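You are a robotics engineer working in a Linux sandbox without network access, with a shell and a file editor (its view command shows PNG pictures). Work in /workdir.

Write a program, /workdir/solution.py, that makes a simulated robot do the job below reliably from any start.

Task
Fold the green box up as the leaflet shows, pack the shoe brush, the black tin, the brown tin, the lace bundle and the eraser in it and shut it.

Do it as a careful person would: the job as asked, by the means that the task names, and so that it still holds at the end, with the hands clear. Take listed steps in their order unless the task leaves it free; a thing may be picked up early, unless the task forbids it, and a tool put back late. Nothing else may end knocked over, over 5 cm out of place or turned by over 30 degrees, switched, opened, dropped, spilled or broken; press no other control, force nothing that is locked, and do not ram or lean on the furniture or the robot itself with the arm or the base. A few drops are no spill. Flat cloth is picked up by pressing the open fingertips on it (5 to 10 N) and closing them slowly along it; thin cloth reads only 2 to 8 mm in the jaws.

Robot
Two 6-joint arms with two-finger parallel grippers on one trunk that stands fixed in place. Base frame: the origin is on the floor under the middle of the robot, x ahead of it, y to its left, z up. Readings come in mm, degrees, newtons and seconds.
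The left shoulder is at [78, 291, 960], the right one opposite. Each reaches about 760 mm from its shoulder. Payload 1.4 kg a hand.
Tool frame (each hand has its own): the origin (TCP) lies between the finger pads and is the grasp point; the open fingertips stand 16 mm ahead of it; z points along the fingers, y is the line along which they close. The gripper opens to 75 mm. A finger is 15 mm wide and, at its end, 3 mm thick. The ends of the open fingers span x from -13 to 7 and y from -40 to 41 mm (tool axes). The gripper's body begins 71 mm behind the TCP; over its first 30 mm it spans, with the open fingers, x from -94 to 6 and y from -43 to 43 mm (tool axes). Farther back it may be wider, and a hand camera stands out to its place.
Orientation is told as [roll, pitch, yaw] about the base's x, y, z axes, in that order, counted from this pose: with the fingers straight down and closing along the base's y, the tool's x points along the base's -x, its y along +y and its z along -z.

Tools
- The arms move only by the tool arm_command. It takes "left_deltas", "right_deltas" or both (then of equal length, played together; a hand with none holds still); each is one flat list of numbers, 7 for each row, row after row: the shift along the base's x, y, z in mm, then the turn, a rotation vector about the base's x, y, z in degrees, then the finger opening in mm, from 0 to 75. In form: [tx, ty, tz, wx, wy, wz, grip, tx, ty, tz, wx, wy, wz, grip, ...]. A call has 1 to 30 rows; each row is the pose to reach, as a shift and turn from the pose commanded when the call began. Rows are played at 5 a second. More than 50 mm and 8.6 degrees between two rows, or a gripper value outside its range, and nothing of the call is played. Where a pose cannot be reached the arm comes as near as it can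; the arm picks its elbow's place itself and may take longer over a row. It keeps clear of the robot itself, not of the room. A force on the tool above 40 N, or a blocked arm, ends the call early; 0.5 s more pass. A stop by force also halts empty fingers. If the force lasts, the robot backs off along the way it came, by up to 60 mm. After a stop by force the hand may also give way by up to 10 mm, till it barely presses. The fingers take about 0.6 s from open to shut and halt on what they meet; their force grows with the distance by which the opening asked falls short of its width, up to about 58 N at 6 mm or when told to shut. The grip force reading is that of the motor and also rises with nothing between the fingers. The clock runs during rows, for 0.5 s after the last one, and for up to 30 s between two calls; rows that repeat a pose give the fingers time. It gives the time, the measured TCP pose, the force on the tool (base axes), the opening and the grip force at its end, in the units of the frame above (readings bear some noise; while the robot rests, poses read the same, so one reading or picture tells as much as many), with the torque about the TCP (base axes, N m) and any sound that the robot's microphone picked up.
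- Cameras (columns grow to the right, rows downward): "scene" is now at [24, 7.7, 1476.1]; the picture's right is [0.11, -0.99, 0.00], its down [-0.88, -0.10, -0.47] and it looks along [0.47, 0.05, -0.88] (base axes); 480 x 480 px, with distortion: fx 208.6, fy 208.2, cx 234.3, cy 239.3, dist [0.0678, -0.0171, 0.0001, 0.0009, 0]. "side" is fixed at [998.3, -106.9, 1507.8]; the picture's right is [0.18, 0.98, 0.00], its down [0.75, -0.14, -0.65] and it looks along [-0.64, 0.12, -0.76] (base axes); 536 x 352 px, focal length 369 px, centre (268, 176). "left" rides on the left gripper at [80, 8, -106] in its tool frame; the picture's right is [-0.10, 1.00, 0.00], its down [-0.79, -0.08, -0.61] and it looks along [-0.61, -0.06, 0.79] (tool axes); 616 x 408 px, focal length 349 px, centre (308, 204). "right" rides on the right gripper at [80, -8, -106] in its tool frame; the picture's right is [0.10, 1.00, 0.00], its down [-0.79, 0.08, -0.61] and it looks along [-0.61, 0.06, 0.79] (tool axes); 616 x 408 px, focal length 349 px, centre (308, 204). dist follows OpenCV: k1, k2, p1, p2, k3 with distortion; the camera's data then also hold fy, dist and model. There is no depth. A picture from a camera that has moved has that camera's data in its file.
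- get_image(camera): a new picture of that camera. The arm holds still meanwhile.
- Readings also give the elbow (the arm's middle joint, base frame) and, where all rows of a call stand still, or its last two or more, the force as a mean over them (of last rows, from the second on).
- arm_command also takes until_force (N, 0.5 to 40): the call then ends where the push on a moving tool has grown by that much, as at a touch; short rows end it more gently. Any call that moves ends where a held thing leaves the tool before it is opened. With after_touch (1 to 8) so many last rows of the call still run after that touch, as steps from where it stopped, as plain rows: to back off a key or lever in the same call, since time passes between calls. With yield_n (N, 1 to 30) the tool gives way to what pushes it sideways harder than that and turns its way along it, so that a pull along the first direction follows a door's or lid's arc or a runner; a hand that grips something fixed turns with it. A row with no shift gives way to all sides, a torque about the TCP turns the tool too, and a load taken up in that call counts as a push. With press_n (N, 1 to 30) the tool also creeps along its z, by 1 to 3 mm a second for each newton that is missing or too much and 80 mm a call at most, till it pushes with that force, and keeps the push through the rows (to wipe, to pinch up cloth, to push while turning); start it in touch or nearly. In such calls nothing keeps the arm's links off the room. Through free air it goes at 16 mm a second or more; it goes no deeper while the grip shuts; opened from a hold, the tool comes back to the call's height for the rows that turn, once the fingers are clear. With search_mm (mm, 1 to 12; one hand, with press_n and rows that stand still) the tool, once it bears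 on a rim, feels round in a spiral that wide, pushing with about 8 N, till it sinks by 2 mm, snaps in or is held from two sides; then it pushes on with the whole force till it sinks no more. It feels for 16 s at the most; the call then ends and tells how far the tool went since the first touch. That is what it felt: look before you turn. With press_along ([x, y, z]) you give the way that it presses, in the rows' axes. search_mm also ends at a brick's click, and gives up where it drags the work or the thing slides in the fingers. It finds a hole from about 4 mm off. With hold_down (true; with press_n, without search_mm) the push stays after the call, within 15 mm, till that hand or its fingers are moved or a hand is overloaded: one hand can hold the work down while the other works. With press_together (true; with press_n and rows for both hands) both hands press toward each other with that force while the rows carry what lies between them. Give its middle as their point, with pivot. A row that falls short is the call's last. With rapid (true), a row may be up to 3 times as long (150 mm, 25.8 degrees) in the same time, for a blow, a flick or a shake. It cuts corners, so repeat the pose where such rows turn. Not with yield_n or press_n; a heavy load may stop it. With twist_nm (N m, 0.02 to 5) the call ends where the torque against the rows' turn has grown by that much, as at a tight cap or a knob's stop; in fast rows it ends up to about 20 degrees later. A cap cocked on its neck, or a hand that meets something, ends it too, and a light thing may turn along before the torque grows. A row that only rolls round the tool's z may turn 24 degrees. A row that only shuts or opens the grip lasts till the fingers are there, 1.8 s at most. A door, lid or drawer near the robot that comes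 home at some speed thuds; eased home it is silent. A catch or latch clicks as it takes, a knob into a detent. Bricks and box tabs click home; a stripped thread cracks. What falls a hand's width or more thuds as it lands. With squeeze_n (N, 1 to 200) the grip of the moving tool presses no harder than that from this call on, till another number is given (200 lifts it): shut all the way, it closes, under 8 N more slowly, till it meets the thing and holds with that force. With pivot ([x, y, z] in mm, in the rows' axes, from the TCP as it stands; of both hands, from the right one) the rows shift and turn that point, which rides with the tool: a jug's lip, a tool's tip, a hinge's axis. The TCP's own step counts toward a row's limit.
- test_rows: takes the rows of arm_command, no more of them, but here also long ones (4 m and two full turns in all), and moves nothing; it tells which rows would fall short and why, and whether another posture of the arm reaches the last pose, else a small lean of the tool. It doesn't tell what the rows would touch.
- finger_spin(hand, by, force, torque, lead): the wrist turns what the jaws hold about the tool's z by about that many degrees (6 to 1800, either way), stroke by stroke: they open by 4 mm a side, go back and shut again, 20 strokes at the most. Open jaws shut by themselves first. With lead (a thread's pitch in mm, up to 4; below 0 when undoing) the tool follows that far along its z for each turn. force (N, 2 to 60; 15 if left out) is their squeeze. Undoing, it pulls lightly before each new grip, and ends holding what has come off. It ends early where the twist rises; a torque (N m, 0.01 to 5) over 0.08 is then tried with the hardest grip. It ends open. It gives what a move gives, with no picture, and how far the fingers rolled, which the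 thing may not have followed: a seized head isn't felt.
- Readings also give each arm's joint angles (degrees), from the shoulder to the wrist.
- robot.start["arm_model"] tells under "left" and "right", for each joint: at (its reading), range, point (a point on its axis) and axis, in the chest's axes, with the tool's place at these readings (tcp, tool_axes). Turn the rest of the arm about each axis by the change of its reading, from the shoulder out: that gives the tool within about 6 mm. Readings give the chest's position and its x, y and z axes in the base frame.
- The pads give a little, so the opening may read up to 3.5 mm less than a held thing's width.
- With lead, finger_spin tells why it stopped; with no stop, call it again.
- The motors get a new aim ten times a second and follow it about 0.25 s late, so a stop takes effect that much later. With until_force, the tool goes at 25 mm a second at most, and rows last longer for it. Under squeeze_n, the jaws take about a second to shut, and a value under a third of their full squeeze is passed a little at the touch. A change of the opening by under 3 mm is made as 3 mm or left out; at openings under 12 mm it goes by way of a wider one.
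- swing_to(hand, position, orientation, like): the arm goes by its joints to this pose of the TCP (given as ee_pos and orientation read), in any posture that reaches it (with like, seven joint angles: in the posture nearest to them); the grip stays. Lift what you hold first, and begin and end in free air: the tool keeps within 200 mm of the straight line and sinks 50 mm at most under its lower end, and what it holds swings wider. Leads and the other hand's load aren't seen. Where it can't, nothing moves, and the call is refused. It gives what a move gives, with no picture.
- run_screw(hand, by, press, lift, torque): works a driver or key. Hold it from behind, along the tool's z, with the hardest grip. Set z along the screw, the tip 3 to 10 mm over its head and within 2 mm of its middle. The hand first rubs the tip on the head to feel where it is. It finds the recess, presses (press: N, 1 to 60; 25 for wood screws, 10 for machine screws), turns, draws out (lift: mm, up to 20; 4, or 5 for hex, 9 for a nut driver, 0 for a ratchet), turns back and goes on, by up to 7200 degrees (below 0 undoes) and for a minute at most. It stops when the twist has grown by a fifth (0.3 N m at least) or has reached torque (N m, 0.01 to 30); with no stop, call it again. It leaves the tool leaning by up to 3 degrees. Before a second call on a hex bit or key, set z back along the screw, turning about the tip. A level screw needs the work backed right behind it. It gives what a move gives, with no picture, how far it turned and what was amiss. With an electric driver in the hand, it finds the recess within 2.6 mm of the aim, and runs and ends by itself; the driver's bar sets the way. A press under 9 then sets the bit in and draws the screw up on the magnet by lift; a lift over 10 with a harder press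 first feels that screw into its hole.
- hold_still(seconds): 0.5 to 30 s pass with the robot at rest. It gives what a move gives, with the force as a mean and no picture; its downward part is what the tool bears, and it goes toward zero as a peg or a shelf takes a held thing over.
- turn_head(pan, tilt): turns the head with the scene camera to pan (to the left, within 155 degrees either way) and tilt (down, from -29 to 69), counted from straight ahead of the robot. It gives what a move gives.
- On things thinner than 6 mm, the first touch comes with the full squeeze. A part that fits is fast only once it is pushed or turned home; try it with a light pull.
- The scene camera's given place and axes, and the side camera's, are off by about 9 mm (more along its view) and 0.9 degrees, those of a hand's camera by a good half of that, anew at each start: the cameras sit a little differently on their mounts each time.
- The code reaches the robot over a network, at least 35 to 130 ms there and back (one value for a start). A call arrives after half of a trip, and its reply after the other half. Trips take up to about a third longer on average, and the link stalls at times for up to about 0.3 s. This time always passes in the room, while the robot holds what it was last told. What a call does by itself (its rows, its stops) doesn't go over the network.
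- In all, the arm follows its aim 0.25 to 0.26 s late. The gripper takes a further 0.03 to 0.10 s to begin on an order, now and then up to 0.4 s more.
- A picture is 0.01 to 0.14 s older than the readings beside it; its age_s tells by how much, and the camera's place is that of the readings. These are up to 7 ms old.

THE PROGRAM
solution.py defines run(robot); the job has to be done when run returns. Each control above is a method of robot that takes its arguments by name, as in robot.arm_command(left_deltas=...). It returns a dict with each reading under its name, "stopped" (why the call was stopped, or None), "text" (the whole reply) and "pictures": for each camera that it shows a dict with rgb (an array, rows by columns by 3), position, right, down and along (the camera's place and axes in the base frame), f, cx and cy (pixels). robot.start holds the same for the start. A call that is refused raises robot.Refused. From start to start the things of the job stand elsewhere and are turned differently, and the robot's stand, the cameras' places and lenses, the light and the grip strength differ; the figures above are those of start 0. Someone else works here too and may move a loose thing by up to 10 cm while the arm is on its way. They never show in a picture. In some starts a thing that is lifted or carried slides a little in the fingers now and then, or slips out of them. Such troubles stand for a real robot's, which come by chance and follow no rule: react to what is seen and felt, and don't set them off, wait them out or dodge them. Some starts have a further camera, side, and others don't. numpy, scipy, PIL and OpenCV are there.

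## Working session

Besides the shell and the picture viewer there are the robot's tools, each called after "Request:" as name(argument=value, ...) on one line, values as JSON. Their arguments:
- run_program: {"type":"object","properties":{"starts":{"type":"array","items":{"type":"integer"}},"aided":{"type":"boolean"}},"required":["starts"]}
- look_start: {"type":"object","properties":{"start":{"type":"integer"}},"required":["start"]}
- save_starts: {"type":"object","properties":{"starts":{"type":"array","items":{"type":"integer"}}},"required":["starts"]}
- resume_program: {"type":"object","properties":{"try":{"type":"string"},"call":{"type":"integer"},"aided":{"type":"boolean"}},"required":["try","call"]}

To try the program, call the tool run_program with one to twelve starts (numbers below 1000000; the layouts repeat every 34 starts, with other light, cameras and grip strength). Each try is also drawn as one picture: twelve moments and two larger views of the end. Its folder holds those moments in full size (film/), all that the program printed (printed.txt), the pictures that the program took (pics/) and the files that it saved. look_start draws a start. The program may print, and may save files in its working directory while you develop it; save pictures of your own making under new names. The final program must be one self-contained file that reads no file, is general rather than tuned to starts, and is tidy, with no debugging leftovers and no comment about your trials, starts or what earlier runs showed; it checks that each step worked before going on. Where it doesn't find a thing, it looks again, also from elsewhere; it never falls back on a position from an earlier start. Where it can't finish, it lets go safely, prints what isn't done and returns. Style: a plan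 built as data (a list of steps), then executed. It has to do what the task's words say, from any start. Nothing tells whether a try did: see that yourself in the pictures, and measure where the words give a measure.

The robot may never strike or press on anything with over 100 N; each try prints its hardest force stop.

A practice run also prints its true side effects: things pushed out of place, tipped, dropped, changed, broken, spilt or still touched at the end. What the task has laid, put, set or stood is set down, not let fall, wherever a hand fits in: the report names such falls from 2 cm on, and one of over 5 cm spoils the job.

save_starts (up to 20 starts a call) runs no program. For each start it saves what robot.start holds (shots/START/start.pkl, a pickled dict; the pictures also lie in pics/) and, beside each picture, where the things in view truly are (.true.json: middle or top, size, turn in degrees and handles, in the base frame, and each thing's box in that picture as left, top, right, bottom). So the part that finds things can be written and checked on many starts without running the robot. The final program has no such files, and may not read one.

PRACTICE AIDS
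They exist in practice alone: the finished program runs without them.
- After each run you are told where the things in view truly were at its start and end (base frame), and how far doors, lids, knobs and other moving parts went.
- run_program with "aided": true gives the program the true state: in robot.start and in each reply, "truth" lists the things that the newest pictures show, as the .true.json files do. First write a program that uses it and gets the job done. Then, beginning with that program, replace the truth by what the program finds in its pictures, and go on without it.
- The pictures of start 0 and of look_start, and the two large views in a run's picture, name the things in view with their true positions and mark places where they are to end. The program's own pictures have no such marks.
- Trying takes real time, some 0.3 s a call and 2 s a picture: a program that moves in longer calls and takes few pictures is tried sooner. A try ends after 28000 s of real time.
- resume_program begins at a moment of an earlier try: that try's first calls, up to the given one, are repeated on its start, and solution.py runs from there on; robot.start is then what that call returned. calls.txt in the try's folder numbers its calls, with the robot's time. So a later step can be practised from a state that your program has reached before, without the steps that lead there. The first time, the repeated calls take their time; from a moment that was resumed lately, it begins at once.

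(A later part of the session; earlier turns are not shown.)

```bash
cd /workdir; cat src/h_strokes.py
```

```text
# ---------------------------------------------------------------- the strokes


def settled(angle):
    """The angle to which a crease springs back after it was held at this one."""
    return np.interp(angle, [0, 13, 15.5, 20, 42, 64, 95, 146, 180], [0, .5, 1.4, 4.5, 18.5, 33, 55, 86.7, 107])


def morph(a, b, step):
    """The shapes on the way from one box to another."""
    most = max(abs(b.folds[name] - a.folds[name]) for name in PANELS)
    return [a.folded({name: a.folds[name] + (b.folds[name] - a.folds[name]) * t for name in PANELS})
            for t in spread(0, 1, step / most)]


def bent(box, name, angle, load, squeeze):
    """The box with a panel pushed to an angle at the far edge; the creases on the way to that edge give a little."""
    give = min(angle - box.folds[name], 20) * load
    give *= .5 + .0045 * squeeze * min(give, 15)
    more = {"front": {"top": 1, "inner": .9}}.get(name, {})
    return box.folded({name: angle, **{other: box.folds[other] + share * give for other, share in more.items()}})


@stroke
def spanning(box, name, v, flip, lean):
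    """One finger stands on the base while the other one squeezes the edge of a flat side; the hand tilts and bends it up."""
    out, axis, top = PANELS[name][1], box.crease(name)[1], 28
    outward, stand = box.R @ out, box.place(89 * out + (0, v, CARD))
    level = attitude(-Z, flip * axis) @ rot(-lean * Y)
    side = np.sign(dot(level[:, 1], outward))
    move = Move(family(name) + ["base"], abs(lean) / 3)

    def add(part, angle, press, pull=0, moment=0., grip=None, height=0):
        now = box.folded({name: angle})
        chord = now.on(name, 154.4 * out + (0, v, -CARD / 2)) - stand
        R = rot(atan2(chord[2], dot(chord, outward)) * axis) @ level
        tip = np.array([6.5 * np.sign(lean), -side * (grip or norm(chord)) / 2, 16])
        move.add(part, now, stand + height * Z, R, grip or 50, -press * Z - pull * outward, tip, moment * axis)

    flat, rest = np.clip(box.folds[name], 0, 3), settled(top)
    for part, press, height in (("near", 0, 30), ("press", 0, 5), ("press", 3, 0), ("press", 22, 0)):
        add(part, flat, press, 0, -.016 * press, 75, height)
    add("squeeze", flat, 22, 2, -.3)
    for angle in spread(flat + 2, top, 2):
        add("lift", angle, 22, 5, min(.026 * (angle - flat), .26))
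    for angle in spread(top, rest, 6)[1:]:
        add("ease", angle, 14, 0, .2 * (angle - rest) / (top - rest))
    add("open", rest, 2, grip=75)
    add("away", rest, 0, grip=75, height=45)
    return move


def span_moves(box, name):
    return [spanning(box, name, v, flip, lean) for v in (-70, -35, 0, 35, 70) for flip in (1, -1) for lean in (0, 12, -12, 24)]


@stroke
def lifting(box, name, leaf, spot, flip, skew, lean, stages):
    """A finger's pad pushes the edge of a flat panel and lifts it by friction.

    Each stage bends the crease farther, lets it spring back and so leaves the finger more room under the edge.
    """
    out, spot, grip = PANELS[leaf][1], np.array([*spot, -CARD / 2]), 50
    outward = box.R @ out
    R = attitude(-Z * cos(8) - outward * sin(8), flip * cross(Z, outward) * cos(skew) - outward * sin(skew))
    R = R @ rot(-lean * Y)
    side = np.sign(dot(R[:, 1], outward))
    pad = (RIM + grip / 2 * Y) * [1, side, 1]
    end = np.array([6.5 * np.sign(lean or skew), side * grip / 2, 16])
    move = Move(family(name) + ["base"], .3 * skew + .3 * abs(lean))
    move.add("near", box, box.on(leaf, spot) + 9 * outward + 35 * Z, R, grip, tip=end)
    stages = [(top, squeeze) for top, squeeze in stages[:-1] if settled(top) + 2 > box.folds[name]] + [stages[-1]]
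    for stage, (top, squeeze) in enumerate(stages):
        edge = box.on(leaf, spot)
        low = edge[2] - TABLE < (12 if stage else 22)
        depth, down = max(edge[2] - TABLE, 0) if low else 12, -3 * Z * low
        for part, shift, force in (("sink", 9 * outward + 6 * Z, 0 * Z), ("sink", 8 * outward + 2 * Z, 0 * Z),
                                   ("sink", 7 * outward, down / 3), ("sink", 7 * outward, down), ("meet", 7 * outward, down),
                                   ("meet", 0 * Z, down - squeeze * outward), ("meet", 0 * Z, down / 3 - squeeze * outward)):
            move.add(f"{part} {stage}", box, edge - depth * Z + shift, R, grip, force, end)

        def push(part, angle, load):
            now = bent(box, name, angle, load, squeeze)
            axes, p = now.frames[leaf][0], now.on(leaf, spot)
            tip = end - depth * Z
            if axes[2, 2] < 0:
                p, tip = meeting(now, leaf, now.on(leaf, spot - depth * out), R, pad, axes[:, 2])
            force = folding_force(now, name, p, load * resistance(box, name, angle))
            origin, axis = now.crease(name)
            force -= squeeze * np.interp(angle, [25, 65], [1, 0]) * unit(p - origin - dot(p - origin, axis) * axis)
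            move.add(part, now, p, R, grip, force, tip)

        for angle in spread(box.folds[name], top, top / 12 + 1.5):
            push(f"lift {stage}", angle, 1)
        rest = settled(top)
        for angle in spread(top, rest + 3.5 - 23 * (top > 100), top / 8 + 2)[1:]:
            push(f"ease {stage}", angle, max((angle - rest) / (top - rest), 0) * .8)
        box = box.folded({name: rest})
        p, R, grip, _ = move.ways[-1]
        move.add(f"ease {stage}", move.boxes[-1], p, R, grip, tip=0 * Z)
        move.add(f"ease {stage}", box, p + 10 * outward, R, grip, tip=0 * Z)
    box = box.folded({ear: -14 for ear in family(name) if "ear" in ear})
    move.add("away", box, p + 15 * outward + 40 * Z, R, grip, tip=0 * Z)
    return move


STANCES = [(0, 0), (12, 0), (24, 0), (0, 20), (15, 20), (0, -18)]   # the skew and the lean of a lifting finger


def side_moves(box, name):
    return [lifting(box, name, name, (PANELS[name][1][0] * 154.4, v), flip, *stance, [(153, 6)])
            for v in (-70, -35, 0, 35, 70) for flip in (1, -1) for stance in STANCES]


def front_moves(box, squeeze):
    return [lifting(box, "front", "inner", (u, -203.3), flip, *stance, [(13.5, squeeze), (42, 4), (88, 3)])
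            for u in (-85, -25, 25, 85) for flip in (1, -1) for stance in STANCES if stance[0] < 20]


@stroke
def pinching(box, name, spot, heading, flip, top, steady, brushes=()):
    """The fingers pinch a panel at a spot, pointing along a heading in its plane, and turn it about its crease.

    Meanwhile the other creases stand as in `steady`, and the fingers may brush some other panels.
    """
    heading, spot = np.array([cos(heading), sin(heading), 0]), np.array([*spot, 0])
    relative = attitude(heading, flip * cross(Z, heading))
    move = Move([name, *brushes], max(146 - top, 0) / 5)

    def add(part, now, grip, load=0., back=0):
        p, moment = now.on(name, spot - back * heading), load * resistance(box, name, now.folds[name])
        move.add(part, now, p, now.frames[name][0] @ relative, grip, tip=8 * Z, moment=moment * now.crease(name)[1])

    add("near", box, 30, back=45)
    add("meet", box, 30)
    add("shut", box, 0)
    folded, rest = box.folded({**steady, name: top}), box.folded({name: settled(top)})
    for now in morph(box, folded, 8):
        add("fold", now, 0, 1)
    for now in morph(folded, rest, 10)[1:]:
        add("ease", now, 0, .8 * (now.folds[name] - settled(top)) / (top - settled(top)))
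    add("open", move.boxes[-1], 20)
    add("away", move.boxes[-1], 20, back=45)
    return move


@stroke
def sweeping(box, name, lean, toward, roll, top):
    """Shut fingers push an upright ear round."""
    side, out = PANELS[name][:2]
    R, spot = box.R @ leaning(lean, toward, roll), np.array([PANELS[side][1][0] * 128, out[1] * 128, -CARD / 2])
    move, start, rest = Move([name], lean / 20, .65), box.folds[name], settled(top)

    def push(part, angle, load=0., off=0, back=0):
        now = box.folded({name: angle})
        normal = now.frames[name][0][:, 2]
        p, tip = meeting(now, name, now.on(name, spot), R, fingers(0), normal)
        force = folding_force(now, name, p, load * resistance(box, name, angle))
        move.add(part, now, p - off * normal - back * R[:, 2], R, 0, force, tip)

    push("near", start, 0, 14, 50)
    push("fold", start, 0, 14)
    for angle in spread(start, top, 8):
        push("fold", angle, 1)
    for angle in spread(top, rest, 12)[1:]:
        push("ease", angle, .8 * (angle - rest) / (top - rest))
    push("open", rest, 0, 6)
    push("away", rest, 0, 6, 50)
    return move


def ear_moves(box, name):
    """Where the wrist cannot roll all the way, an ear is pushed instead of pinched, or folded in two strokes."""
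    side, out = PANELS[name][:2]
    s, e = PANELS[side][1][0], out[1]
    return [pinching(box, name, (s * 143, e * 132), atan2(e * sin(slant), -s * cos(slant)), flip, top, {side: 87})
            for slant in (0, -15, 15) for flip in (1, -1) for top in (146, 120, 95) if top > box.folds[name] / .595 + 20 or top == 146
            ] + [sweeping(box, name, lean, toward, roll, 146) for lean in (0, 22)
                 for toward in range(0, 360, 60 if lean else 360) for roll in range(0, 360, 60)]


@stroke
def rolling(box, u, flip, slant, helpers):
    """The back and then the tip of one finger roll the front wall's flap over the ears; both fingers pinch it home.

    A flap that is curled already gives no hold to raise the wall by: the hand tilts, and its other finger does that.
    """
    inward, along = box.R @ Y, box.R @ X
    upright = attitude(-Z * cos(slant) + along * sin(slant), flip * along)
    side, spot = np.sign(dot(upright[:, 1], inward)), np.array([u, -190, -CARD / 2])
    move = Move(family("front") + ["base", "left front ear", "right front ear"], abs(slant) / 10)
    wall, curl, move.helpers = box.folds["front"], box.folds["top"] + box.folds["inner"], helpers
    shapes, curled = np.array([(wall, curl), (90, curl + 18), (90, 60), (90, 90), (90, 120), (90, 150), (90, 178)]), curl > 66
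    tilt = curled * np.interp(curl, [100, 140], [20, 8])
    if curled:
        shapes[1:4] = (max(wall, 68), 176 - max(wall, 68)), (90, 86), (90, 100)
    shapes[1:, 1] = np.maximum(shapes[1:, 1], min(curl + 10, 178))

    def push(part, stage, load=1, off=0, up=0):
        front, bend = (np.interp(stage, range(len(shapes)), column) for column in shapes.T)
        top = min(bend * np.interp(stage, [1, 2], [.5, .75]), 90)
        now, R = box.folded(dict(front=front, top=top, inner=bend - top)), rot(along * np.interp(stage, [2, 4], [tilt, 0])) @ upright
        normal, spot_now = now.frames["inner"][0][:, 2], now.on("inner", spot)
        grip = 58 if stage < 4 else dot(spot_now - box.origin, inward) + np.interp(stage, [4, 4.5], [99, 93])
        force = load * normal * np.interp(stage, [0, 1, 1.3, 2, 6], [0, 2.7, 5, 7, 7.5])
        force[:2] *= np.interp(stage, [4, 4.5], [1, 0])
        if curled and stage < 4:
            span, facing = spot_now - now.on("front", (u, -143, -CARD / 2)), now.frames["front"][0][:, 2]
            grip = max(side * dot(span, R[:, 1]), side * dot(span, facing) / dot(R[:, 1], facing) * (front > 90 - tilt))
            grip = min(grip + np.interp(stage, [0, 1, 2.5, 4], [24, 6, 2, 6]), 75)
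            force = .7 * force + load * inward * np.interp(stage, [1, 2, 4], [0, 4, 0])
        p, tip = meeting(now, "inner", spot_now, R, (RIM + grip / 2 * Y) * [1, side, 1], normal)
        move.add(part, now, p - off * (normal if curled else inward) + up * Z, R, grip, force, tip)

    now = box.folded(dict(front=90, top=90, inner=88))
    if wall > 80 and curl > 130:
        move.add("near", now, box.place((u, -85, 80)), upright, 40)
        move.add("roll", now, box.place((u, -85, 25)), upright, 40)
    else:
        push("near", 0, 0, 12, 40)
        push("push", 0, 0, 12)
        for stage in spread(0, 4, .25):
            push("push", stage)
        for stage in spread(4, 6, .25)[1:]:
            push("roll", stage)
    for part, grip, height, force in (("pinch", 0, 17, 0), ("sink", 24, 17, 2), ("open", 25, 17, 0), ("away", 25, 80, 0)):
        move.add(part, now, box.place((u, -88, height)), upright, grip, -force * Z)
    return move


def roll_moves(box):
    helpers = ridge_moves(box.folded(dict(front=90, top=90, inner=88)))
    return [rolling(box, u, flip, slant, helpers) for u in (-65, -35, 35, 65) for flip in (1, -1) for slant in (-20, 0, 20) if -flip * u < 50]


@stroke
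def ridging(box, u, lean, flip, twist):
    """Shut fingers press the ridge of the rolled front wall down, so that its tabs drop into their slots."""
    R = box.R @ attitude(-Z * cos(lean) + X * sin(lean), flip * Y * cos(twist) + X * sin(twist))
    move = Move(family("front") + ["left front ear", "right front ear"], abs(twist) / 5 + abs(lean) / 10)
    for part, height, force in (("near", 28, 0), ("press", 4, 0), ("press", 0, 4), ("press", 0, 24), ("harder", 0, 29),
                                ("away", 0, 0), ("away", 30, 0)):
        move.add(part, box, box.place((u, -87, 56 + height)), R, 0, -force * Z, lowest(R, fingers(0)))
    return move


def ridge_moves(box):
    return [ridging(box, u, lean, flip, twist) for u in (-80, -50, 50, 80) for lean in (-10, 0, 12, 25) * np.sign([-u])
            for flip in (1, -1) for twist in (-30, 0, 30)]


@stroke
def carrying(box, course, wall, along, slant, flip):
    """The fingers pinch a wall from above and lead the box along a course of places and folds; under the beam they hold it low."""
    boxes = [Box(*(where + (box.where - course[0][0]) * share), {**box.folds, **folds})
             for (where, folds), share in zip(course, np.linspace(1, 0, len(course)))]
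    out, distance = PANELS[wall][1:3]
    heading = -out * cos(slant) + cross(Z, out) * sin(slant)
    spot = out * (distance + 21) + cross(Z, out) * along + 3.5 * Z * (wall == "front")
    relative = attitude(heading, flip * cross(Z, heading))
    touches = family(wall) + ["base", "left front ear", "right front ear"] if wall == "front" else [wall]
    move = Move(touches, 8 * (wall == "front"))
    low = not course[0][1] and distances(box.carried(box.rim(), np.array([now.where for now in boxes])), [BEAM]).min() < 15

    def add(part, now, grip, back=0):
        tipped = np.clip(now.folds["base"] / 20, 0, 1) * (now.folds["base"] + 1 > now.folds["back"])
        moment = tipped * resistance(boxes[0], "back", now.folds["back"])
        p, press = now.on(wall, spot - back * heading) + 2 * Z * (part == "carry" and not low), 3 * (part == "carry" and low)
        move.add(part, now, p, now.frames[wall][0] @ relative, grip, -(2.5 * moment + press) * Z, TIP, -moment * now.R[:, 0])

    add("near", boxes[0], 30, 55)
    add("meet", boxes[0], 30)
    add("shut", boxes[0], 0)
    for box in boxes:
        add("carry", box, 0)
    top = np.argmax([box.folds["base"] for box in boxes])
    move.parts["there"], move.parts["back"] = move.parts["carry"][:top + 1], move.parts["carry"][top:]
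    add("open", boxes[-1], 30)
    add("away", boxes[-1], 30, 55)
    return move


def carry_moves(box, course, slants=(-30, -15, 0, 15, 30), spots=(-40, 0, 40)):
    return [carrying(box, course, wall, along, slant, flip) for wall in ("left", "right", "front") if box.folds[wall] > 70
            for along in spots for slant in slants for flip in (1, -1)]


def tipping(box, top=80):
    """The folds with which the tray is tipped onto its back wall (progress 0 to 1) and set down again (1 to 2)."""
    rest = settled(.87 * top) - 3
    up = [((a / top) ** 1.3, {"base": a, "back": max(a, box.folds["back"])}) for a in spread(0, top, 10)]
    down = [(1 + max(1 - a / rest, 0), {"base": a, "back": max(a, rest)})
            for a in np.r_[spread(top, rest, 15)[1:], spread(rest, 0, 8)[1:]]]
    progress, folds = zip(*up, *down)
    return np.array(progress), folds


@stroke
def swinging(box, leaf, spot, flip, slant, lean, end):
    """The pad of an open finger pushes the lid up and over by its far edge, and lets it spring back."""
    R = box.R @ rot(lean * X) @ attitude(-Z * cos(slant) + X * sin(slant), flip * X)
    side, spot, backward = np.sign(dot(R[:, 1], box.R[:, 1])), np.array([*spot, -CARD / 2]), box.R[:, 1]
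    move = Move(family("back") + ["base"], abs(slant) / 10 + (60 - end) / 4)

    def push(part, back, lid, load=0., shift=0):
        now = box.folded(dict(back=back, lid=lid))
        p, tip = now.on(leaf, spot), np.array([0, side * 37.5, -4])
        if back + lid > 90 + lean:
            p, tip = now.on(leaf, spot - 20 * Y), tip + 20 * Z
        move.add(part, now, p + shift, R, 75, folding_force(now, "lid", p, load * .3), tip)

    back, lid = box.folds["back"], box.folds["lid"]
    push("near", back, lid, shift=12 * backward - 45 * R[:, 2])
    push("push", back, lid, shift=12 * backward)
    for t in np.linspace(0, 1, 9):
        push("push", back + (90 - back) * t, lid + 13 * t, .8 * t ** .5)
    for angle in spread(lid + 13, end, 8)[1:]:
        push("push", 90, angle, 1)
    for t in np.linspace(0, 1, 9)[1:]:
        push("ease", 90 - 45 * t, end + (settled(end) - 3 - end) * t, .8 * (1 - t))
    push("away", 45, settled(end) - 3, shift=20 * backward)
    push("away", 45, settled(end) - 3, shift=20 * backward + 45 * Z)
    return move


def swing_moves(box):
    return [swinging(box, "tuck", (u, 362), flip, slant, lean, end) for u in (-60, 0, 60) for flip in (1, -1)
            for slant in (-20, 0, 20) for lean in (-20, 0) for end in (60, 40)]


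def wing_moves(box, name):
    """Near the end of the fold only slanted fingers have room between the wing and the lid."""
    s = PANELS[name][1][0]
    return [pinching(box, name, (s * 136, 289), -90 - s * slant, flip, top, {**steady, "tuck": -25 * (top > 140)}, ["tuck", "lid"])
            for top, flip, slants in ((162, -s, (8, 20, 35, 60)), (162, s, (24, 40, 60)), (100, -s, (0, 30, 50)), (100, s, (0, 20)))
            for slant in slants for steady in ({}, {"back": 65}, {"back": 85}) if top > min(box.folds[name] / .595 + 20, 150)]


def tuck_moves(box):
    return [pinching(box, "tuck", (side * u, 345), side * slant - 90, flip, top, steady) for flip in (1, -1) for side in (1, -1)
            for u, slant in ((-40, 40), (0, 40), (0, 15), (40, 20)) for top in (146, 130, 116) for steady in ({}, {"back": 24})]


@stroke
def shutting(box, u, flip, slant, lean):
    """One finger pushes the lid over and down; the other one bends the tuck in, so that it goes behind the front wall.

    The fingertips keep their places on the lid and on the tuck meanwhile: the hand rolls as the fingers close.
    """
    move = Move(family("back") + ["base"], abs(slant) / 10)
    back, lid, tuck = (box.folds[name] for name in ("back", "lid", "tuck"))
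    depth, reach = 37, 25   # how far from the tuck's crease the fingertips touch the lid and the tuck

    def push(part, back, lid, tilt, grip, force=None, bend=tuck, off=0, up=0):
        now = box.folded(dict(back=back, lid=lid, tuck=bend))
        R = box.R @ rot(tilt * X) @ attitude(-Z * cos(slant) + X * sin(slant), flip * X)
        side, inset = np.sign(dot(R[:, 1], box.R[:, 1])), depth * (back + lid < 90 + tilt)
        p = now.on("lid", (u, 317.5 - depth + inset, -CARD / 2))
        force = folding_force(now, "lid", p, .25) if force is None else -force * Z
        move.add(part, now, p + off * side * R[:, 1] - up * R[:, 2], R, grip, force, np.array([0, side * grip / 2, 16 - inset]))

    def hook(part, lid, bend, force=None):
        along, across = depth + reach * cos(bend), reach * sin(bend)
        push(part, 90, lid, min(atan2(across, along) - 90 + lid, 30), np.hypot(along, across) + 1, force, bend)

    if lid > 70:   # the tuck is in already
        push("near", back, lid, -12, 54, 0, up=50)
        push("over", back, lid, -12, 54, 0, up=8)
        move.held = len(move.ways)
    else:
        tilt = np.clip(back + lid - 90, lean, 8)
        push("near", back, lid, tilt, 75, 0, off=14, up=85)
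        push("meet", back, lid, tilt, 75, 0, off=14)
        path = [(back + (90 - back) * t, lid + min(18, 56 - lid) * t) for t in np.linspace(0, 1, 9)]
        for now in path + [(90, angle) for angle in spread(path[-1][1], 61, 6)[1:]]:
            push("over", *now, np.interp(sum(now), [back + lid, 151], [tilt, -3]), 75)
        move.held = len(move.ways)
        for t in np.linspace(0, 1, 8):
            hook("hook", 62 + 6 * t, 62 + 66 * t)
        for angle, force in ((72, 2), (77, 3), (82, 4)):
            hook("enter", angle, 128, force)
        for angle, tilt, grip in ((82, 22, 39), (83, 12, 54), (86, 0, 54), (90, -12, 54)):
            push("down", 90, angle, tilt, grip, 5, 90)
    push("press", 90, 90, -12, 54, 14, 86)
    push("away", 90, 90, -12, 54, 0, 86)
    push("away", 90, 90, -12, 54, 0, 86, up=50)
    return move


def shut_moves(box):
    return [shutting(box, u, flip, slant, lean) for u in (-50, 0, 50) for flip in (1, -1) for slant in (0, -15, 15) for lean in (-20, -5)]
```

```bash
cd /workdir; cat src/j_job.py src/k_plan.py
```

```text
# ---------------------------------------------------------------- the steps

# Where the free hand may press the box down (u, v, height).
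FRONT_SPOTS = [(u, v, CARD) for u in (-60, -20, 20, 60) for v in (-40, 0, 40)]
TRAY_SPOTS = [(u, v, CARD) for u in (-45, 0, 45) for v in (-35, 10)]
RIM_SPOTS = [(u, v, 54.5) for u in (-101.5, 101.5) for v in (-60, -30, 20)]
SHUT_SPOTS = [spot for spot in RIM_SPOTS if spot[1] < 0] + [(u, -89, 56) for u in (-90, -60, 60, 90)]


class Job(Packer):
    """The steps of the leaflet. Each leaves in `box` what it expects; a look afterwards tells how it went."""

    def __init__(self, robot):
        super().__init__(robot)
        self.felt = {"tabs": False, "box": False}   # whether these were heard or felt to go home

    def touch(self, hand):
        """Press on the blank's base in postures that differ much; gives the readings and the points of the tool that touch."""
        room, _, spots, turns = self.holds(hand, [(0, -50, CARD), (0, 50, CARD)], -9 * Z, [self.box])
        good = (room > room.max(initial=0) - 10) & (PRESSES[turns, 2, 2] < -.85)
        holds, touches = list(zip(spots[good], turns[good])), []
        postures = [hand.posture(pressing(self.box, hold, height=40))[0] for hold in holds]
        for _ in range(2 * bool(holds)):
            i = cdist(postures, [hand.target]).argmax() if touches else cdist(postures, [hand.target]).argmin()
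            self.travel({hand: (postures[i], 0)})
            with contextlib.suppress(Trouble):
                self.press({hand: holds[i]}, 9)
                touches.append((hand.actual() - hand.misreading(hand.read), PRESS_TIPS[holds[i][1]]))
            self.lift_off({hand: holds[i]})
        self.stand_back()
        return touches

    def measure(self):
        """Find the blank and the furniture, and measure the arms and the cameras on the blank."""
        self.note_furniture(self.find_box())
        views = {hand: self.study(hand) for hand in self.hands}
        self.stand_back()
        before, scene = self.box, self.picture("scene")
        if norm(settle(before, scene).where - before.where) > 5 or min(map(len, views.values())) < 5:
            raise Trouble("the blank was not seen well, or has been moved")
        self.box = calibrate(views, dict.fromkeys(self.hands, ()), before)
        self.box = calibrate(views, {hand: self.touch(hand) for hand in self.hands}, before)
        locate(scene, self.box)
        eye, axes = scene.given
        self.head = (scene.eye - eye) @ axes, axes.T @ scene.axes
        self.note_furniture(scene)

    def get_ready(self):
        for _ in range(4):
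            try:
                self.measure()
                self.see()
                return self.find_board()
            except Trouble as trouble:
                print(f"getting ready: {trouble}")
                self.back_off()
        raise Trouble("could not get ready")

    def start(self, make, spots, press, need=12):
        """Begin the best of some moves, after shifting the box if the hands have too little room where it stands."""
        moves = make(self.box)
        score, *choice = self.choose(moves, self.box.where, spots, press)
        if score < need:
            better, place = self.survey(moves, spots, press)
            if better > score + 3:
                self.shift(place)
                score, *choice = self.choose(make(self.box), self.box.where, spots, press)
        return self.begin(*choice, press)

    def shift(self, place):
        """Slide the flat blank to a place, or lead it there by a wall, with a new grip whenever the wrist runs out."""
        if max(self.box.folds["left"], self.box.folds["right"]) < 70:
            self.slide(place)
            return self.look()
        for _ in range(4):
            here, course = self.box.where, self.course(place, 25)
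            for share in (1, .6, .35):
                moves = carry_moves(self.box, [(where, {}) for where in course[:int(share * len(course)) + 2]])
                if self.choose(moves, here)[0] > 8:
                    break
            self.carry(moves)
            self.look()
            if share == 1:
                return

    def pinch(self, hand, move, thickness):
        self.work(hand, move.parts["meet"], 12)
        self.grasp(hand, 0, squeeze_n=200)
        if abs(hand.opening - thickness + 1) > thickness / 2.2:
            raise Trouble("the fingers did not get hold of the card")

    def let_go(self, hand, move):
        self.carrying, self.box = False, move.boxes[-1]
        self.work(hand, move.parts["open"], rest=3, squeeze_n=200)
        self.work(hand, move.parts["away"], 14)
        self.unhold()

    def carry(self, moves):
        hand, move = self.begin(*self.choose(moves, self.box.where)[1:])
        self.pinch(hand, move, 10 if "front" in move.touches else CARD)
        self.carrying = True
        if len(move.parts["there"]) > 1:
            self.work(hand, move.parts["there"], 14)
            self.wait(8)
        self.work(hand, move.parts["back"], 14, rest=2)
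        if norm(hand.lag()) > 20:
            reached = cdist(hand.solve(*move.keys[:2]), [hand.actual()]).argmin()
            self.box = Box(*move.keys[4][reached].where, move.boxes[-1].folds)
            raise Trouble("the box is caught on something")
        self.let_go(hand, move)

    def lift(self, make, spots):
        hand, move = self.start(make, spots, 15, 14)
        count, shift = sum(part.startswith("lift") for part in move.parts), 0
        for stage in range(count):
            sink, lift = move.parts[f"sink {stage}"], move.parts[f"lift {stage}"]
            self.work(hand, sink, 8, shift)
            if sink[-1][3].any():
                shift -= hand.lag() * Z
            self.work(hand, move.parts[f"meet {stage}"], 8, shift)
            self.work(hand, lift, 5.5, shift)
            if stage == count - 1:
                self.insist(hand, lift[-1], shift)
                self.wait(8)
            elif norm(hand.lag()) > 24:
                raise Trouble("the finger slipped off the card's edge")
            self.work(hand, move.parts[f"ease {stage}"], 9, shift)
        self.box = move.boxes[-1]
        self.work(hand, move.parts["away"], 14)
        self.unhold()

    def insist(self, hand, waypoint, shift):
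        """Push harder while the card holds the finger back."""
        p, R, grip, wrench = waypoint
        for _ in range(3):
            force = norm(wrench[:3])
            behind = dot(hand.lag(), wrench[:3]) / force
            if behind < 3 or force > 12:
                break
            wrench = wrench * (1 + min(.4 * behind, 3.5) / force)
            self.work(hand, [(p, R, grip, wrench)], 5, shift, rest=2)

    def fold(self, make, spots, press, need=12):
        hand, move = self.start(make, spots, press, need)
        if "meet" in move.parts:
            self.pinch(hand, move, CARD)
        self.work(hand, move.parts["fold"], 9)
        self.wait(8)
        self.work(hand, move.parts["ease"], 12)
        self.let_go(hand, move)

    def start_side(self, name):
        hand, move = self.start(lambda box: span_moves(box, name), None, 0)
        self.work(hand, move.parts["press"], 4, rest=2)
        self.work(hand, move.parts["squeeze"], rest=7, squeeze_n=14)
        self.work(hand, move.parts["lift"], 5)
        self.wait(5)
        self.work(hand, move.parts["ease"])
        self.let_go(hand, move)

    def raise_side(self, name):
        inward = -PANELS[name][1][0]
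        self.lift(lambda box: side_moves(box, name), [(inward * u, v, CARD) for u in (0, 40) for v in (-60, -20, 20, 60)])

    def fold_ear(self, name):
        locked = self.box.folds["front"] > 80
        rows = (0, 50, 118, 190) if "front" in name else (0, -50) if locked else (0, -50, -118)
        spots = [(u, v, CARD) for u in (-65, -20, 20, 65) for v in rows] + (SHUT_SPOTS if locked else [])
        self.fold(lambda box: ear_moves(box, name), spots, 8)

    def raise_front(self, _):
        squeeze = (8.5, 7, 9.5, 6)[self.tried["front"] % 4]
        self.tried["front"] += 1
        self.lift(lambda box: front_moves(box, squeeze), FRONT_SPOTS)

    def roll_over(self, hand, push):
        """Push the front wall's flap over the ears, easing off each time that it catches on them."""
        self.work(hand, push[:13], 6)
        (p, R, grip, wrench), goal = push[11], 13
        for _ in range(20):
            self.work(hand, [push[goal]], 6)
            behind = -hand.lag()[2]
            if behind > 6.5:
                self.work(hand, [(p, R, grip, .3 * wrench)], 6)
            elif goal == len(push) - 1:
                return
            goal = min(goal + (behind < 11), len(push) - 1)
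        raise Trouble("the flap does not get past the ears")

    def lock_front(self, _):
        hand, move = self.start(roll_moves, FRONT_SPOTS, 15)
        if "push" in move.parts:
            self.roll_over(hand, move.parts["push"])
        self.work(hand, move.parts["roll"], 6)
        self.work(hand, move.parts["pinch"], 6, rest=4)
        for _ in range(2):
            if hand.opening > 10.5 or hand.lag()[2] < -8:
                self.work(hand, move.parts["sink"], 6, rest=4)
                self.work(hand, move.parts["pinch"], 6, rest=4)
        if not 6 < hand.opening < 18:
            raise Trouble("the fingers did not get hold of the front wall")
        self.box, other = move.boxes[-1], self.other(hand)
        self.unhold()
        ridge = self.helper(hand, move, self.box.where, {})[1]
        if not ridge:
            raise Trouble("the other hand finds no room to press the ridge")
        ridge = ridge.anew(self.box)
        self.travel({other: other.posture(ridge.ways[0])}, parking=False)
        for part in ("press", "harder", "press", "harder"):
            if not self.clicks:
                self.grasp(hand, 0)
                self.work(other, ridge.parts[part], 5, rest=3)
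                self.grasp(hand, 20)
        self.felt["tabs"] = self.clicks > 0
        self.work(hand, move.parts["away"], 12)
        self.work(other, ridge.parts["away"], 10)

    def tipping_plan(self, starts, brush=0):
        """The best score, start and move for tipping the tray from one of these places.

        A course gives the box's place at the start, when it is tipped and at the end: it slides meanwhile, so that
        neither the tray nor the lid nor the hand meets anything. The lid may brush things by so many mm as it springs up.
        """
        box, random = self.box, self.random
        progress, folds = tipping(box)
        shapes = [box.folded(f) for f in folds]

        def places(courses, steps):
            return interp1d(range(3), courses, axis=1)(progress[steps])

        def clear(courses):
            free = 25 - norm(np.diff(courses, axis=1, prepend=box.where + 0 * courses[:, :1]) * [1, 1, 2]).sum(1) / 100
            for k in range(len(shapes) - 1, -1 if len(starts) > 1 else 2, -1):
                good = free > 0
                free[good] = np.minimum(free[good], 3 * self.space([shapes[k]], places(courses[good], k), brush * (1 < progress[k] < 2)))
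            return free

        def rate(courses, hand, move):
            scores = self.rate(hand, move, places(courses, np.clip(move.kept - 3, 0, len(shapes) - 1)))[0]
            return np.minimum(scores * .6 ** self.tried[move.name], clear(courses) if len(courses) < 99 else room)

        legs = random.normal(size=(5000, 3, 3)) * [60, 80, 35] * random.uniform(size=(5000, 3, 1)) * [[0], [2], [1.5]]
        courses = random.choice(starts, 5000)[:, None] + np.cumsum(legs, 1)
        for leg, shape in enumerate((shapes[(progress <= 1).sum() - 1], shapes[-1]), 1):   # every other course is led over free places
            free = box.where + random.uniform(-1, 1, (12000, 3)) * [240, 300, 130]
            free = np.r_[free[self.space([shape], free) > 3], [box.where]]
            courses[::2, leg] = free[cKDTree(free * [1, 1, 3]).query(courses[::2, leg] * [1, 1, 3])[1]]
        room = clear(courses)
        courses, room = (part[np.argsort(-np.minimum(room, 12), kind="stable")[:250]] for part in (courses, room))
        moves = carry_moves(box, [(box.where, f) for f in folds], range(-45, 46, 15), (-60, -35, 0, 35, 60))
        for move in moves:
            move.kept = np.r_[0, 2:len(move.ways) - 2:2, len(move.ways) - 1]
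        rated = [(rate(courses, hand, move), hand, move) for move in moves for hand in self.hands]
        found = []
        for scores, hand, move in sorted(rated, key=lambda r: -r[0].max())[:6]:
            course = courses[scores.argmax()]
            for size in (25, 20, 14, 10, 6, 4):
                near = np.r_[[course], course + size * random.normal(size=(50, 3, 3)) * [1, 1, .4] * [[len(starts) > 1], [1], [1]]]
                scores = rate(near, hand, move)
                course = near[scores.argmax()]
            start, course = course[0], list(zip(places(course[None], slice(None))[0], folds))
            move = carrying(Box(*start, box.folds), course, *move.arguments[1:])
            found.append((min(scores.max(), self.choose([move], start)[0]), start, move))
        return max(found, key=lambda plan: plan[0])

    def raise_back(self, _):
        """Tip the tray onto its back wall, after shifting it if there is too little room for that where it stands."""
        score, _, move = self.tipping_plan(self.box.where[None])
        place = None
        for brush, need in ((0, 10), (15, 3), (30, 3)):
            if score < need:
                plan = self.tipping_plan(self.places(self.box.where, 190, 400), brush)
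                if plan[0] > score + 3:
                    score, place, move = plan
        if place is not None:
            self.shift(place)
        self.carry([move.anew(self.box)])

    def raise_lid(self, _):
        hand, move = self.start(swing_moves, TRAY_SPOTS + RIM_SPOTS, 12)
        self.work(hand, move.parts["push"], 14)
        self.wait(8)
        self.box = move.boxes[-1]
        self.work(hand, move.parts["ease"] + move.parts["away"], 16)
        self.unhold()

    def fold_wing(self, name):
        self.fold(lambda box: wing_moves(box, name), TRAY_SPOTS, 11, 9)

    def fold_tuck(self, _):
        self.fold(tuck_moves, TRAY_SPOTS + RIM_SPOTS, 12)

    def arrange(self, names):
        """Choose how the goods go into the tray, and shift the tray if the hands cannot fill it where it stands."""
        box = self.box
        choices = ARRANGEMENTS if len(names) == len(GOODS) else [self.arrangement]

        def plan(place, slots):
            return self.rate_arrangement(slots, names, Box(*place, box.folds)) - norm((place - box.where) * [1, 1, 3]) / 120, place, slots

        def best(plans):
            return max(plans, key=lambda plan: plan[0])

        here = there = best(plan(box.where, slots) for slots in choices)
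        for size in (190, 190, 190, 60, 30):
            if there[0] < 17 - size / 100 and here[0] < 13.5:
                places = self.places(box.where if size > 100 else there[1], size, 200)[:20]
                there = best([there] + [plan(place, choices[i % len(choices)] if size > 100 else there[2]) for i, place in enumerate(places)])
                there = best(plan(there[1], slots) for slots in choices)
        _, place, self.arrangement = there if there[0] > here[0] + .5 else here
        if place is not box.where:
            self.shift(place)

    def pack(self, name):
        self.find_goods([other for other in GOODS if other not in self.goods or other == name])
        self.furnish()
        if not self.packed(name):
            names = [other for other in GOODS if other == name or not self.packed(other, 8)]
            if len(names) < len(GOODS):
                self.arrangement = {**self.arrangement, name: self.vacancy(name)}
            self.arrange(names)
            self.put(name)

    def shut(self, _):
        hand, move = self.start(shut_moves, SHUT_SPOTS, 12)
        other = self.other(hand)
        try:
            for part in ("meet", "over", "hook", "enter", "down"):
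                if part in move.parts:
                    self.work(hand, move.parts[part], 12 if self.hold else 7, rest=3, squeeze_n=13)
                if norm(hand.lag()) > 24:
                    raise Trouble("the lid does not follow the fingers")
                if part == "over":
                    self.box = move.boxes[move.held - 1]
                    self.unhold()
                    self.travel({other: self.aside(other, move.swept(hand), move.keys[4])}, parking=False)
        except Trouble:
            if not self.hold and "hook" in move.parts:   # the open fingers let the lid come up before they leave it
                self.box = self.box.folded(dict(back=50, lid=50))
                parts = move.anew(self.box).parts
                self.grasp(hand, 75)
                self.work(hand, parts["over"][::-1] + parts["meet"] + parts["near"], 12)
            raise
        self.work(hand, move.parts["press"], 8, rest=2)
        self.wait(8)
        self.box, self.felt["box"] = move.boxes[-1], hand.lag()[2] > -8
        self.work(hand, move.parts["away"], 10, squeeze_n=200)

    def back_off(self):
        """Let go, and draw the hands back from what they touch; shut fingers that hold the box down leave last."""
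        self.carrying = False
        for hand in sorted(self.hands, key=lambda hand: -hand.opening):
            if self.hold and hand is self.hold[0]:
                self.hold = None
            p, R = hand.pose(hand.actual())
            grip = min(hand.opening + 18, 75) if hand.opening > .8 or hand.grip else 0
            near = self.box and self.clearance(hand, hand.actual(), grip, self.box.blocks()) < 15
            for out in (unit(Z - 2 * R[:, 2]), -R[:, 2], Z) if near else ():
                with contextlib.suppress(Trouble):
                    self.work(hand, [(p, R, grip, np.zeros(6))], rest=3, squeeze_n=200)
                    self.work(hand, [(p + 55 * out, R, grip, np.zeros(6))], 12)
                    break
        self.hold = None
# ---------------------------------------------------------------- the plan

# A folding step is done when each panel of its goal stands at least at that angle. Loose panels may be moved by it too,
# and it builds on the steps for the things that it needs.
Step = collections.namedtuple("Step", "words action thing goal loose needs", defaults=({}, [], []))
FRONT_EARS, BACK_EARS = ["right front ear", "left front ear"], ["right back ear", "left back ear"]
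LID, WINGS = ["back", "lid", "tuck"], ["right wing", "left wing"]
PLAN = [
    *(step for side in ("right", "left") for step in (
        Step(f"bend the {side} side off the table", Job.start_side, side, {side: 5}),
        Step(f"raise the {side} side", Job.raise_side, side, {side: 82}, family(side)))),
    *(Step(f"fold the {ear} in", Job.fold_ear, ear, {ear: 78}) for ear in FRONT_EARS + BACK_EARS[:1]),
    Step("raise the front wall", Job.raise_front, "front", {"front": 35}, ["inner"], FRONT_EARS),
    Step("roll the front wall over its ears and lock it", Job.lock_front, "tabs", {"front": 82}, ["inner"] + BACK_EARS),
    Step("fold the left back ear in", Job.fold_ear, BACK_EARS[1], {BACK_EARS[1]: 78}),
    Step("raise the back wall", Job.raise_back, "back", {"back": 22}, ["lid"] + BACK_EARS, BACK_EARS),
    Step("raise the lid", Job.raise_lid, "lid", {"lid": 11}, LID),
    *(Step(f"fold the {wing} in", Job.fold_wing, wing, {wing: 85}, LID) for wing in WINGS),
    Step("fold the tuck in", Job.fold_tuck, "tuck", {"tuck": 62}, LID),
    *(Step(f"pack the {name}", Job.pack, name) for name in GOODS),
    Step("shut the lid", Job.shut, "box", {"back": 80, "lid": 83}, LID + WINGS, [*WINGS, "tuck", *GOODS]),
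]
ATTEMPTS = 8
SLACK = 8   # by so many degrees or mm a finished step may miss its goal before it is done again


def done(job, step, leeway):
    if step.thing in GOODS:
        return job.packed(step.thing, leeway)
    felt = job.felt.get(step.thing, True) or leeway > 1
    return felt and all(job.box.folds[name] >= least - leeway for name, least in step.goal.items())


def inspect(job, steps):
    """Look at what these steps were to bring about."""
    job.look([name for step in steps for name in step.goal], [name for step in steps for name in step.loose])
    with contextlib.suppress(Trouble):
        job.find_goods([step.thing for step in steps if step.thing in GOODS])


def carry_out(job, step):
    """Try a step till a look shows that it is done, after making good what it builds on."""
    needs = [earlier for earlier in PLAN if earlier.thing in step.needs]
    for attempt in range(ATTEMPTS + 1):
        try:
            if attempt:
                inspect(job, [step])
            if done(job, step, max(attempt - 2, 0) if attempt < ATTEMPTS else SLACK):
                return
            if attempt == ATTEMPTS:
                break
            if needs and not (attempt and all(done(job, earlier, SLACK) for earlier in needs)):
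                inspect(job, needs)
                for earlier in needs:
                    if not done(job, earlier, SLACK):
                        carry_out(job, earlier)
            step.action(job, step.thing)
        except Trouble as trouble:
            print(f"{step.words}: {trouble}")
            job.back_off()
    raise Trouble(f"could not {step.words}")


def run(robot):
    job, steps = Job(robot), list(PLAN)
    try:
        job.get_ready()
        while steps:
            carry_out(job, steps[0])
            steps.pop(0)
    except (Trouble, robot.Refused) as trouble:
        print(f"Stopped: {trouble}. Not done: {'; '.join(step.words for step in steps)}.")
        job.back_off()
    with contextlib.suppress(Trouble, robot.Refused):
        job.stand_back()
```

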